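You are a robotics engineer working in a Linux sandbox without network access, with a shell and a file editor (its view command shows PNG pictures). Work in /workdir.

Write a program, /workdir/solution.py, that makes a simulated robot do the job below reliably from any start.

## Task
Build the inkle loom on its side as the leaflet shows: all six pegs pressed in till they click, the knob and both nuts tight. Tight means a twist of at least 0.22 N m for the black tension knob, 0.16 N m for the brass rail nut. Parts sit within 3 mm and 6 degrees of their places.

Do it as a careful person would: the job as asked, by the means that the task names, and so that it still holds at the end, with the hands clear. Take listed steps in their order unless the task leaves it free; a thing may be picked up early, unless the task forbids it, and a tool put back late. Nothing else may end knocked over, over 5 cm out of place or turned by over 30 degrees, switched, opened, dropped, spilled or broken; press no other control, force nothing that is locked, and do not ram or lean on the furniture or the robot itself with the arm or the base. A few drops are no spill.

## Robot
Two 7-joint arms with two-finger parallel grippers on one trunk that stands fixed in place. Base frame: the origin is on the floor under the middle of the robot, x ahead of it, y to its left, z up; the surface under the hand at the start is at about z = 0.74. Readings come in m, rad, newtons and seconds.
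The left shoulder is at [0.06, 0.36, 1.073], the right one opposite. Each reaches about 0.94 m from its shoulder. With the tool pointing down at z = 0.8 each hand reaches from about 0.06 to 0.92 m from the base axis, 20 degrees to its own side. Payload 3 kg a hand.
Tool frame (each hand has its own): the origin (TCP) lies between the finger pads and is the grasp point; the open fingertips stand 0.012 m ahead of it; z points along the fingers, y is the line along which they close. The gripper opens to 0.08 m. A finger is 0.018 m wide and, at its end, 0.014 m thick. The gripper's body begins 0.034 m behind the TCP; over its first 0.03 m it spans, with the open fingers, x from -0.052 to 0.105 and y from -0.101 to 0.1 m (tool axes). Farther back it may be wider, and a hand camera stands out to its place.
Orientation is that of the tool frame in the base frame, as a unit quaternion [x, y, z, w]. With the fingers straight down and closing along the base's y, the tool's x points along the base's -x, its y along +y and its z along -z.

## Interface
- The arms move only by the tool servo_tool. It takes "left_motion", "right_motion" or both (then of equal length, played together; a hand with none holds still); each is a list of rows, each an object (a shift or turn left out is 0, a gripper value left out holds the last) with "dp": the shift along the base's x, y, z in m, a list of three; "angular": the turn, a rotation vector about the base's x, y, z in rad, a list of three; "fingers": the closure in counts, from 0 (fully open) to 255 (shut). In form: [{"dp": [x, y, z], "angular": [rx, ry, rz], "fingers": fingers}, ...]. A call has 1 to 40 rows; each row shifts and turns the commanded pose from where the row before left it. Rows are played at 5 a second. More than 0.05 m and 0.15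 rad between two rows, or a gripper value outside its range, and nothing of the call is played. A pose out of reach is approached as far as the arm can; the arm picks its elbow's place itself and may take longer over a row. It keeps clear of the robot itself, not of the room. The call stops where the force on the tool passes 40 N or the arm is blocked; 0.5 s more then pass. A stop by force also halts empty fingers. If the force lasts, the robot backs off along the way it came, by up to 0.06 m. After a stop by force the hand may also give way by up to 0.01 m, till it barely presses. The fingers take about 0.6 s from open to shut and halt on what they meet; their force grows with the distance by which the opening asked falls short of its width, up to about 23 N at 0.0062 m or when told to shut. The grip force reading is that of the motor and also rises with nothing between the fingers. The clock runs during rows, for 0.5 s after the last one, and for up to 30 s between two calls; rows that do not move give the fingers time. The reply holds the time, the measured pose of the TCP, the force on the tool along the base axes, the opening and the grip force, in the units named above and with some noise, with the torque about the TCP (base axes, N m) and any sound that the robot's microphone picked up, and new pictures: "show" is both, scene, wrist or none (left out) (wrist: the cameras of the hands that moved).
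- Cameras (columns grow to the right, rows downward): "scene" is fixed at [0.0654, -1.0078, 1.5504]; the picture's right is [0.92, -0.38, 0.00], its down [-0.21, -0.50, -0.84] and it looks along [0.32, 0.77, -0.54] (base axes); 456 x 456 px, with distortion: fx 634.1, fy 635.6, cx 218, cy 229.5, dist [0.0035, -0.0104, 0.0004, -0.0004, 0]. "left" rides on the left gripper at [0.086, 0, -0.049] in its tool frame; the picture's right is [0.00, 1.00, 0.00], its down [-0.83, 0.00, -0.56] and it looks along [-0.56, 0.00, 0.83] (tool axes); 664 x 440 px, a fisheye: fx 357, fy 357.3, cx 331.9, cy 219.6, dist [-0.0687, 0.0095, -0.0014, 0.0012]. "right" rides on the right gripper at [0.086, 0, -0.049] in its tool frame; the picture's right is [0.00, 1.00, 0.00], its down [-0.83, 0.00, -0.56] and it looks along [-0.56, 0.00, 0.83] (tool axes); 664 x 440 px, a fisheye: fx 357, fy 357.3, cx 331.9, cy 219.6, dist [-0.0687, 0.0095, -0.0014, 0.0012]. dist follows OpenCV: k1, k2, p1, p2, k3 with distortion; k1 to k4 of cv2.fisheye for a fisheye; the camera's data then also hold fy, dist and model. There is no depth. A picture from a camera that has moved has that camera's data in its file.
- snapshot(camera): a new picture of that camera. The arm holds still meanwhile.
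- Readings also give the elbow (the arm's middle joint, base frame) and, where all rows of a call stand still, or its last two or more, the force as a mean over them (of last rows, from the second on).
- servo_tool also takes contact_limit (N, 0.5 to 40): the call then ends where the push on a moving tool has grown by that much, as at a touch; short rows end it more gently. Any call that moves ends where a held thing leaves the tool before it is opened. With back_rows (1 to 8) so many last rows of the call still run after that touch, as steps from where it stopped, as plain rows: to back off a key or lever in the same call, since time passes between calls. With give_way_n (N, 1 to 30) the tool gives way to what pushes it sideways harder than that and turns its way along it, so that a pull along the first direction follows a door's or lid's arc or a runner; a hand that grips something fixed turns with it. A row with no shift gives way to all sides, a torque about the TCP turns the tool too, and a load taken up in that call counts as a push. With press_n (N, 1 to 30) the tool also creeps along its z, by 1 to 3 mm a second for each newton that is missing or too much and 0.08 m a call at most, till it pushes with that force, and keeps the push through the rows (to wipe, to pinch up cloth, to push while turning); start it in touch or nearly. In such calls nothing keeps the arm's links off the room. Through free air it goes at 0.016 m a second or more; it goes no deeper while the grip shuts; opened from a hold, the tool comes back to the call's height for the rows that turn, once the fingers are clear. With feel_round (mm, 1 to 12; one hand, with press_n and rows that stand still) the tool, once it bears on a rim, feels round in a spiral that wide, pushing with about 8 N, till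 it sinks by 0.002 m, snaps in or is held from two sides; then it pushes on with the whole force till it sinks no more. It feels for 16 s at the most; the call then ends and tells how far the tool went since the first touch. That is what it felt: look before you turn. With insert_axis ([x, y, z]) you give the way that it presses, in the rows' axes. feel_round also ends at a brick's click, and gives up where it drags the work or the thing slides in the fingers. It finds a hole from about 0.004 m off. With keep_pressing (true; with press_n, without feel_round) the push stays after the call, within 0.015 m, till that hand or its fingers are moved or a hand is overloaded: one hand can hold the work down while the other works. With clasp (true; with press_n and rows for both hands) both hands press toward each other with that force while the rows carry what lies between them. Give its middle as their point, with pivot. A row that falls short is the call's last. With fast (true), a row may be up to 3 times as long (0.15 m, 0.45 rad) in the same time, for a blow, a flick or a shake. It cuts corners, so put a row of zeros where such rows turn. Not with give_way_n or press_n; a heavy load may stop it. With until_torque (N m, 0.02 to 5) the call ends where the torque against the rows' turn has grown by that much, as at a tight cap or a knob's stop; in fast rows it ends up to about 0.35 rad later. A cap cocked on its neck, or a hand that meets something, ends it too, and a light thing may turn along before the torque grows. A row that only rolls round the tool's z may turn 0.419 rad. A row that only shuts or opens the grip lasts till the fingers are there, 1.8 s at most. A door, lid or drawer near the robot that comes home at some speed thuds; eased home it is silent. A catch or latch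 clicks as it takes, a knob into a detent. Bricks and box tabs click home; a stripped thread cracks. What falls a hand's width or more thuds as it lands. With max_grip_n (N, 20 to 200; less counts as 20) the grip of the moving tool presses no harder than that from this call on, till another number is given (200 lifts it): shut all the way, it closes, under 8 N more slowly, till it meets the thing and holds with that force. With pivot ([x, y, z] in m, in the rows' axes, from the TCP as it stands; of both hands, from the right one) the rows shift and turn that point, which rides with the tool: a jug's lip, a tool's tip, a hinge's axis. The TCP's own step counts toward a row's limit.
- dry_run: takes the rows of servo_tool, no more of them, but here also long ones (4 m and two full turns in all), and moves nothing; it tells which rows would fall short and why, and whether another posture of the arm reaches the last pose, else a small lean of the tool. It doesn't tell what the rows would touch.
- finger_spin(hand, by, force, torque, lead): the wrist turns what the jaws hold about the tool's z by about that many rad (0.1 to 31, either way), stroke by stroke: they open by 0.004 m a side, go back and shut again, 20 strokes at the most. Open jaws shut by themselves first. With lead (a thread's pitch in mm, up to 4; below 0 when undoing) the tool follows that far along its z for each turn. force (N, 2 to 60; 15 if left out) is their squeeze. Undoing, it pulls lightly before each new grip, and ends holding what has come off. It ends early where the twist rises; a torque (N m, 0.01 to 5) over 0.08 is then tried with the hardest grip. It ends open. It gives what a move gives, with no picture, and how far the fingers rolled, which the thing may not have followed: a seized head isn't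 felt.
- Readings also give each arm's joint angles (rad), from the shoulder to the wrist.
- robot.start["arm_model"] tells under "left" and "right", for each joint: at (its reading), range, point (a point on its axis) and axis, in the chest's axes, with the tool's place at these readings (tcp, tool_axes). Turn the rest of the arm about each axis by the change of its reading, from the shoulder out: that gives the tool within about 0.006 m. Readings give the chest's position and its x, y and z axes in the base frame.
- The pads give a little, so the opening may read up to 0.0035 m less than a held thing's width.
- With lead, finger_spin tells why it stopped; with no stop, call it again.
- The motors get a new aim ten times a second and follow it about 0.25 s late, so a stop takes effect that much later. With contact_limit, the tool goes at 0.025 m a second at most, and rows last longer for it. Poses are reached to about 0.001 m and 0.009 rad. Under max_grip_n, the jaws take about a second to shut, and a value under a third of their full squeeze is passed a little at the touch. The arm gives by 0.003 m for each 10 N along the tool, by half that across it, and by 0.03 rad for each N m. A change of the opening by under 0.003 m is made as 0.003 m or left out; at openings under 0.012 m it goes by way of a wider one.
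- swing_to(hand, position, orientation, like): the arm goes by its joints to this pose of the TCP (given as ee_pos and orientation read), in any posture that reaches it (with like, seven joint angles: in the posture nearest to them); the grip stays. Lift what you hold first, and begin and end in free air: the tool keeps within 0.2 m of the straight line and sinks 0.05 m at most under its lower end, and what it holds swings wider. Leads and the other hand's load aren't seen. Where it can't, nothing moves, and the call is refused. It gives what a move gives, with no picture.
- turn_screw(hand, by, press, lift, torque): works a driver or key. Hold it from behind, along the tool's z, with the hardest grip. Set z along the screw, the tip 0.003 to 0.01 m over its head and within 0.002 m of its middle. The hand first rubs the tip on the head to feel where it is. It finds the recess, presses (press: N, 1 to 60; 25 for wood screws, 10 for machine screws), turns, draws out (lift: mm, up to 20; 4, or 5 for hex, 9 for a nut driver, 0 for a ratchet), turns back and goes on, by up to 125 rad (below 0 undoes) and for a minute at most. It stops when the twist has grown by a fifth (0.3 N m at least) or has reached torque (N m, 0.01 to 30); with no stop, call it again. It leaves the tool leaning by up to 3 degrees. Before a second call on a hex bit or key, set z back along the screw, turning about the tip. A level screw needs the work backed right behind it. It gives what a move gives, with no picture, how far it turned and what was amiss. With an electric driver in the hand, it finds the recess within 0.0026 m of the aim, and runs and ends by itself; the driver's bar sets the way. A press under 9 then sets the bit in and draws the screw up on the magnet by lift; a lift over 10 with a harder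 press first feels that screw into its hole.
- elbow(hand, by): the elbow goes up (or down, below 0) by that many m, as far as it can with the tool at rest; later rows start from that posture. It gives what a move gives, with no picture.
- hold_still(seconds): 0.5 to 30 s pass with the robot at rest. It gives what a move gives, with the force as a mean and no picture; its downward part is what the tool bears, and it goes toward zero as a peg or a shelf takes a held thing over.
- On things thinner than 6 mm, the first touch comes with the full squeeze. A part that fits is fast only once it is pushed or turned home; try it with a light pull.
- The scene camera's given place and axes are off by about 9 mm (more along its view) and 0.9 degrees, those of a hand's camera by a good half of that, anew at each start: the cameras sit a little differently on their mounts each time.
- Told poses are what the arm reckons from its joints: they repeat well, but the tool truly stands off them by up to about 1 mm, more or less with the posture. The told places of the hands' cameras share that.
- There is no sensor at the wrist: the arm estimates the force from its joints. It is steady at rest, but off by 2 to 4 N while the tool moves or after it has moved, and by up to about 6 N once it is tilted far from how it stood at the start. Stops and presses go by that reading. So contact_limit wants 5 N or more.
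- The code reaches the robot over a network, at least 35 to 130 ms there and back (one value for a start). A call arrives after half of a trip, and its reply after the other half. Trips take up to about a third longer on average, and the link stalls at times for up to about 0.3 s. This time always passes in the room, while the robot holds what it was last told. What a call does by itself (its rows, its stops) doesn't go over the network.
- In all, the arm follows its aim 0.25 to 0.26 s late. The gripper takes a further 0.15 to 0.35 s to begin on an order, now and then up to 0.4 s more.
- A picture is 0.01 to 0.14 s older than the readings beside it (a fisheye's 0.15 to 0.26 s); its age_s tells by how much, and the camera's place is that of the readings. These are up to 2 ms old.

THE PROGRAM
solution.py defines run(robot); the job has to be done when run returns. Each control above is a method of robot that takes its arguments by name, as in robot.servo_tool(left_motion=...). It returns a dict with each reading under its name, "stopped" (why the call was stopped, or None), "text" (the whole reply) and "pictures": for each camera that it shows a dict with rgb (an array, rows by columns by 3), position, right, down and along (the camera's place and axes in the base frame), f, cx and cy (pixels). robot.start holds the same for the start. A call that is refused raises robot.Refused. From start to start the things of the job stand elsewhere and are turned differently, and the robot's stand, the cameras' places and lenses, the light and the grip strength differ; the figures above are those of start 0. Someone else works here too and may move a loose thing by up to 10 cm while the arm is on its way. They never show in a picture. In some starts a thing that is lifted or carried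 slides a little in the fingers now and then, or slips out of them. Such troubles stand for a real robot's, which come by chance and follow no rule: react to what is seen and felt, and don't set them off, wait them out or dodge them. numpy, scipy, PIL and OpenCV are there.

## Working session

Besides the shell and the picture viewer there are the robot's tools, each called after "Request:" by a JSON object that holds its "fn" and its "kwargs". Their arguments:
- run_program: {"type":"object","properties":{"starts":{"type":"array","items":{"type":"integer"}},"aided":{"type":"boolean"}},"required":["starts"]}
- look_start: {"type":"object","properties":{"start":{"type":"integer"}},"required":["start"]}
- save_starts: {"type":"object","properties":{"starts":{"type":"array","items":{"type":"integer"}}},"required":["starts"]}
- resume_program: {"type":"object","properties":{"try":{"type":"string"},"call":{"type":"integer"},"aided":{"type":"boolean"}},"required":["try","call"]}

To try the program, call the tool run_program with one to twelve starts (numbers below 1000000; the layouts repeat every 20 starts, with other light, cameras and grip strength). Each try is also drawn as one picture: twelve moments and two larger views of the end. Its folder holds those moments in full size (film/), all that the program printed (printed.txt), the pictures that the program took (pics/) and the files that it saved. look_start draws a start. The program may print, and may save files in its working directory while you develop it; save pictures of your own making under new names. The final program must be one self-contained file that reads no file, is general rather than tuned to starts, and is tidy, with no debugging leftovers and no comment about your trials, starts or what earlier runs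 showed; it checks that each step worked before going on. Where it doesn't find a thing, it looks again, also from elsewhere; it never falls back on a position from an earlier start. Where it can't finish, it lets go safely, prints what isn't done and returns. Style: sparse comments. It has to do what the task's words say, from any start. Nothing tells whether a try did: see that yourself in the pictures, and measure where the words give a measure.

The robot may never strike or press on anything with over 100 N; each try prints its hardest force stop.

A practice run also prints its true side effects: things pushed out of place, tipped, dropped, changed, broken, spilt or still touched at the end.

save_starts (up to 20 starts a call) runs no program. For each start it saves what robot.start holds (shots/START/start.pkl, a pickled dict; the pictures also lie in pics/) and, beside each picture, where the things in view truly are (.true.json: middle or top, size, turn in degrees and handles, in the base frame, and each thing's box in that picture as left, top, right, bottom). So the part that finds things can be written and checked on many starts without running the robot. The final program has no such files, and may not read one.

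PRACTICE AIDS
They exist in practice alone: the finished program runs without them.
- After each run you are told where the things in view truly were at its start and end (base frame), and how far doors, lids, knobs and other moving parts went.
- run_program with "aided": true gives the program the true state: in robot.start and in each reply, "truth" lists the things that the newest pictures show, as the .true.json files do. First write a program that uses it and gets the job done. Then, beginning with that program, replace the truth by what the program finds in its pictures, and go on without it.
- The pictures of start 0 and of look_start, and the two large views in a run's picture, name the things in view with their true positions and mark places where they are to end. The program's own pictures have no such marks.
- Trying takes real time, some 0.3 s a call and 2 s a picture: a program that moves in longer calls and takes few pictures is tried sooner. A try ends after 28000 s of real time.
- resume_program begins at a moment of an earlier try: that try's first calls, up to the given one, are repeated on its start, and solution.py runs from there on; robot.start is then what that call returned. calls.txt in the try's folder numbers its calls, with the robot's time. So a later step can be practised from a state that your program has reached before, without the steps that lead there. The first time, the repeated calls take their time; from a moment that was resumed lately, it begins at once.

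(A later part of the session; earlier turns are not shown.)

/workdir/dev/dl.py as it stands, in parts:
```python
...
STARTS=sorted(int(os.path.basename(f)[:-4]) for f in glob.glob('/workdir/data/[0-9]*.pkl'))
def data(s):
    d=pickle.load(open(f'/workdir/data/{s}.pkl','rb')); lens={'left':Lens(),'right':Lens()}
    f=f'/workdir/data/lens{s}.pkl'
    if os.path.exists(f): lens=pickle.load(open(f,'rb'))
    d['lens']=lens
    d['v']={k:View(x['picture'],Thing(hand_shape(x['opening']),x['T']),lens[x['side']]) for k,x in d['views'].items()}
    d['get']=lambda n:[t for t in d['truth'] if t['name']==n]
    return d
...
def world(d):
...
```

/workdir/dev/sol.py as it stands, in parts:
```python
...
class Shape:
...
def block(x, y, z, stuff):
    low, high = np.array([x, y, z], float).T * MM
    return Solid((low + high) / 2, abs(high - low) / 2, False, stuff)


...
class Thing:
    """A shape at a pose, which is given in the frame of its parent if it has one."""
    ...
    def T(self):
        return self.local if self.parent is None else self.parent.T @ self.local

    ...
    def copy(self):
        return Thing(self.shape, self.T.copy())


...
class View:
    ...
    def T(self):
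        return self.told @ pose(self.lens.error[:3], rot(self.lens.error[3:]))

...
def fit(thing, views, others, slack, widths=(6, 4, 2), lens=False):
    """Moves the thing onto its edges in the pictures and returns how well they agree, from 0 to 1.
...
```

Request:
{"fn": "run_program", "kwargs": {"starts": [0], "aided": true}}

```text
start 0: the program ran to its end; ended at 58 s after 38 calls; force stops 0; side effects: none; picture: runs/017_start0/film.png
truly, at the start (base frame, m): loom frame middle [0.542, 0.001, 0.812], turned 90.0 degrees; steel loom washer middle [0.473, -0.293, 0.758], turned -90.0 degrees; dark tension sleeve middle [0.619, -0.256, 0.785], turned 100.0 degrees; dark side rail middle [0.403, -0.043, 0.763], turned -90.0 degrees; warp peg middle [0.483, 0.282, 0.801], turned -90.0 degrees; warp peg middle [0.483, 0.227, 0.801], turned -90.0 degrees; warp peg middle [0.543, 0.282, 0.801], turned -90.0 degrees; warp peg middle [0.543, 0.227, 0.801], turned -90.0 degrees; warp peg middle [0.603, 0.282, 0.801], turned -90.0 degrees; warp peg middle [0.603, 0.227, 0.801], turned -90.0 degrees; black tension knob middle [0.48, -0.378, 0.758], turned -90.0 degrees; brass rail nut middle [0.549, -0.395, 0.758], turned -108.0 degrees; brass rail nut middle [0.657, -0.328, 0.758], turned -97.0 degrees; warp peg holder middle [0.543, 0.254, 0.759], turned -90.0 degrees; loom leaflet middle [0.863, 0.049, 0.873], turned -86.0 degrees; green project board middle [0.533, -0.043, 0.748], turned -90.0 degrees
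truly, at the end (base frame, m): loom frame middle [0.542, 0.001, 0.812], turned 90.0 degrees; steel loom washer middle [0.473, -0.293, 0.758], turned -90.0 degrees; dark tension sleeve middle [0.619, -0.256, 0.785], turned 100.0 degrees; dark side rail middle [0.403, -0.043, 0.763], turned -90.0 degrees; warp peg middle [0.483, 0.282, 0.801], turned -90.0 degrees; warp peg middle [0.483, 0.227, 0.801], turned -90.0 degrees; warp peg middle [0.543, 0.282, 0.801], turned -90.0 degrees; warp peg middle [0.543, 0.227, 0.801], turned -90.0 degrees; warp peg middle [0.603, 0.282, 0.801], turned -90.0 degrees; warp peg middle [0.603, 0.227, 0.801], turned -90.0 degrees; black tension knob middle [0.48, -0.378, 0.758], turned -90.0 degrees; brass rail nut middle [0.549, -0.395, 0.758], turned -108.0 degrees; brass rail nut middle [0.657, -0.328, 0.758], turned -97.0 degrees; swift arm middle [0.63, 0.692, 0.748], turned -90.0 degrees; swift knob middle [0.74, 0.617, 0.757], turned -90.0 degrees; warp peg holder middle [0.543, 0.254, 0.759], turned -90.0 degrees
-0.55 model 26.4 real 15.1 [-0.35  0.56 -0.02  2.2   1.04  0.66 -2.51] 1
-0.6 model 31.8 real 15.2 [-0.38  0.57 -0.01  2.19  1.06  0.71 -2.54] 1
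-0.7 model 42.3 real 23.4 [-0.42  0.57 -0.01  2.18  1.11  0.8  -2.59] 1
-0.8 model 52.4 real 34.4 [-0.45  0.57 -0.02  2.16  1.13  0.92 -2.63] 1
-0.95 model 66.4 real 48.5 [-0.5   0.58 -0.03  2.14  1.17  1.08 -2.67] 1
-1.15 model 82.9 real 71.5 [-0.56  0.61 -0.04  2.1   1.21  1.3  -2.72] 1
```

```bash
cd /workdir/dev; cat > t.py <<'E'
from dl import *
import collections
res=collections.defaultdict(list)
for s in STARTS[:8]:
    d=data(s); w=world(d); V=d['v']
    vs=[v for k,v in V.items() if k.startswith(('over','cal_right','part0','part2'))]
    for rim in (0,2,3,4,5):
        sh=Shape('board',[block((-165+rim,165-rim),(-370+rim,370-rim),(-0.5,0),'green'),block((-165,165),(-370,370),(-10,-0.5),'plain')])
        b=Thing(sh,w['board'].T.copy()); q=fit(b,vs,[t for k,t in w.items() if k!='board'],(5,5,0.3,0,0,1),(6,4,3,2))
        res[rim].append((q,*(b.position-w['board'].position)[:2]*1000))
for k,v in res.items(): print(k,np.round(np.array(v).T,2).tolist())
E
python t.py
```

```text
0 [[0.52, 0.57, 0.44, 0.45, 0.53, 0.4, 0.42, 0.5], [-3.48, -3.6, -1.16, 0.25, -2.92, -0.87, -0.88, -3.61], [2.66, 4.07, 3.88, 1.79, 3.29, 4.26, 2.07, 3.69]]
2 [[0.61, 0.68, 0.54, 0.64, 0.6, 0.54, 0.64, 0.59], [-1.11, -0.84, 1.72, 0.11, 0.43, -0.59, -0.24, -0.77], [0.25, 1.54, 1.2, 0.35, 0.85, 2.42, 0.79, 1.18]]
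3 [[0.68, 0.75, 0.57, 0.72, 0.69, 0.58, 0.68, 0.67], [-0.41, -0.41, 1.72, -0.02, 0.67, -0.66, -0.35, -0.33], [-0.44, 1.06, 0.91, -0.05, 0.1, 1.74, 0.46, 0.6]]
4 [[0.66, 0.76, 0.54, 0.72, 0.7, 0.57, 0.64, 0.68], [-0.07, -0.19, 1.9, -0.08, 0.77, -0.62, -0.46, -0.19], [-0.69, 0.7, 0.28, -0.74, -0.55, 1.04, -0.09, 0.2]]
5 [[0.6, 0.7, 0.48, 0.65, 0.66, 0.54, 0.56, 0.63], [0.32, 0.12, 2.59, 0.04, 0.82, -0.27, -0.65, -0.17], [-0.96, 0.35, -0.65, -1.33, -1.0, 0.13, -0.45, -0.26]]
```

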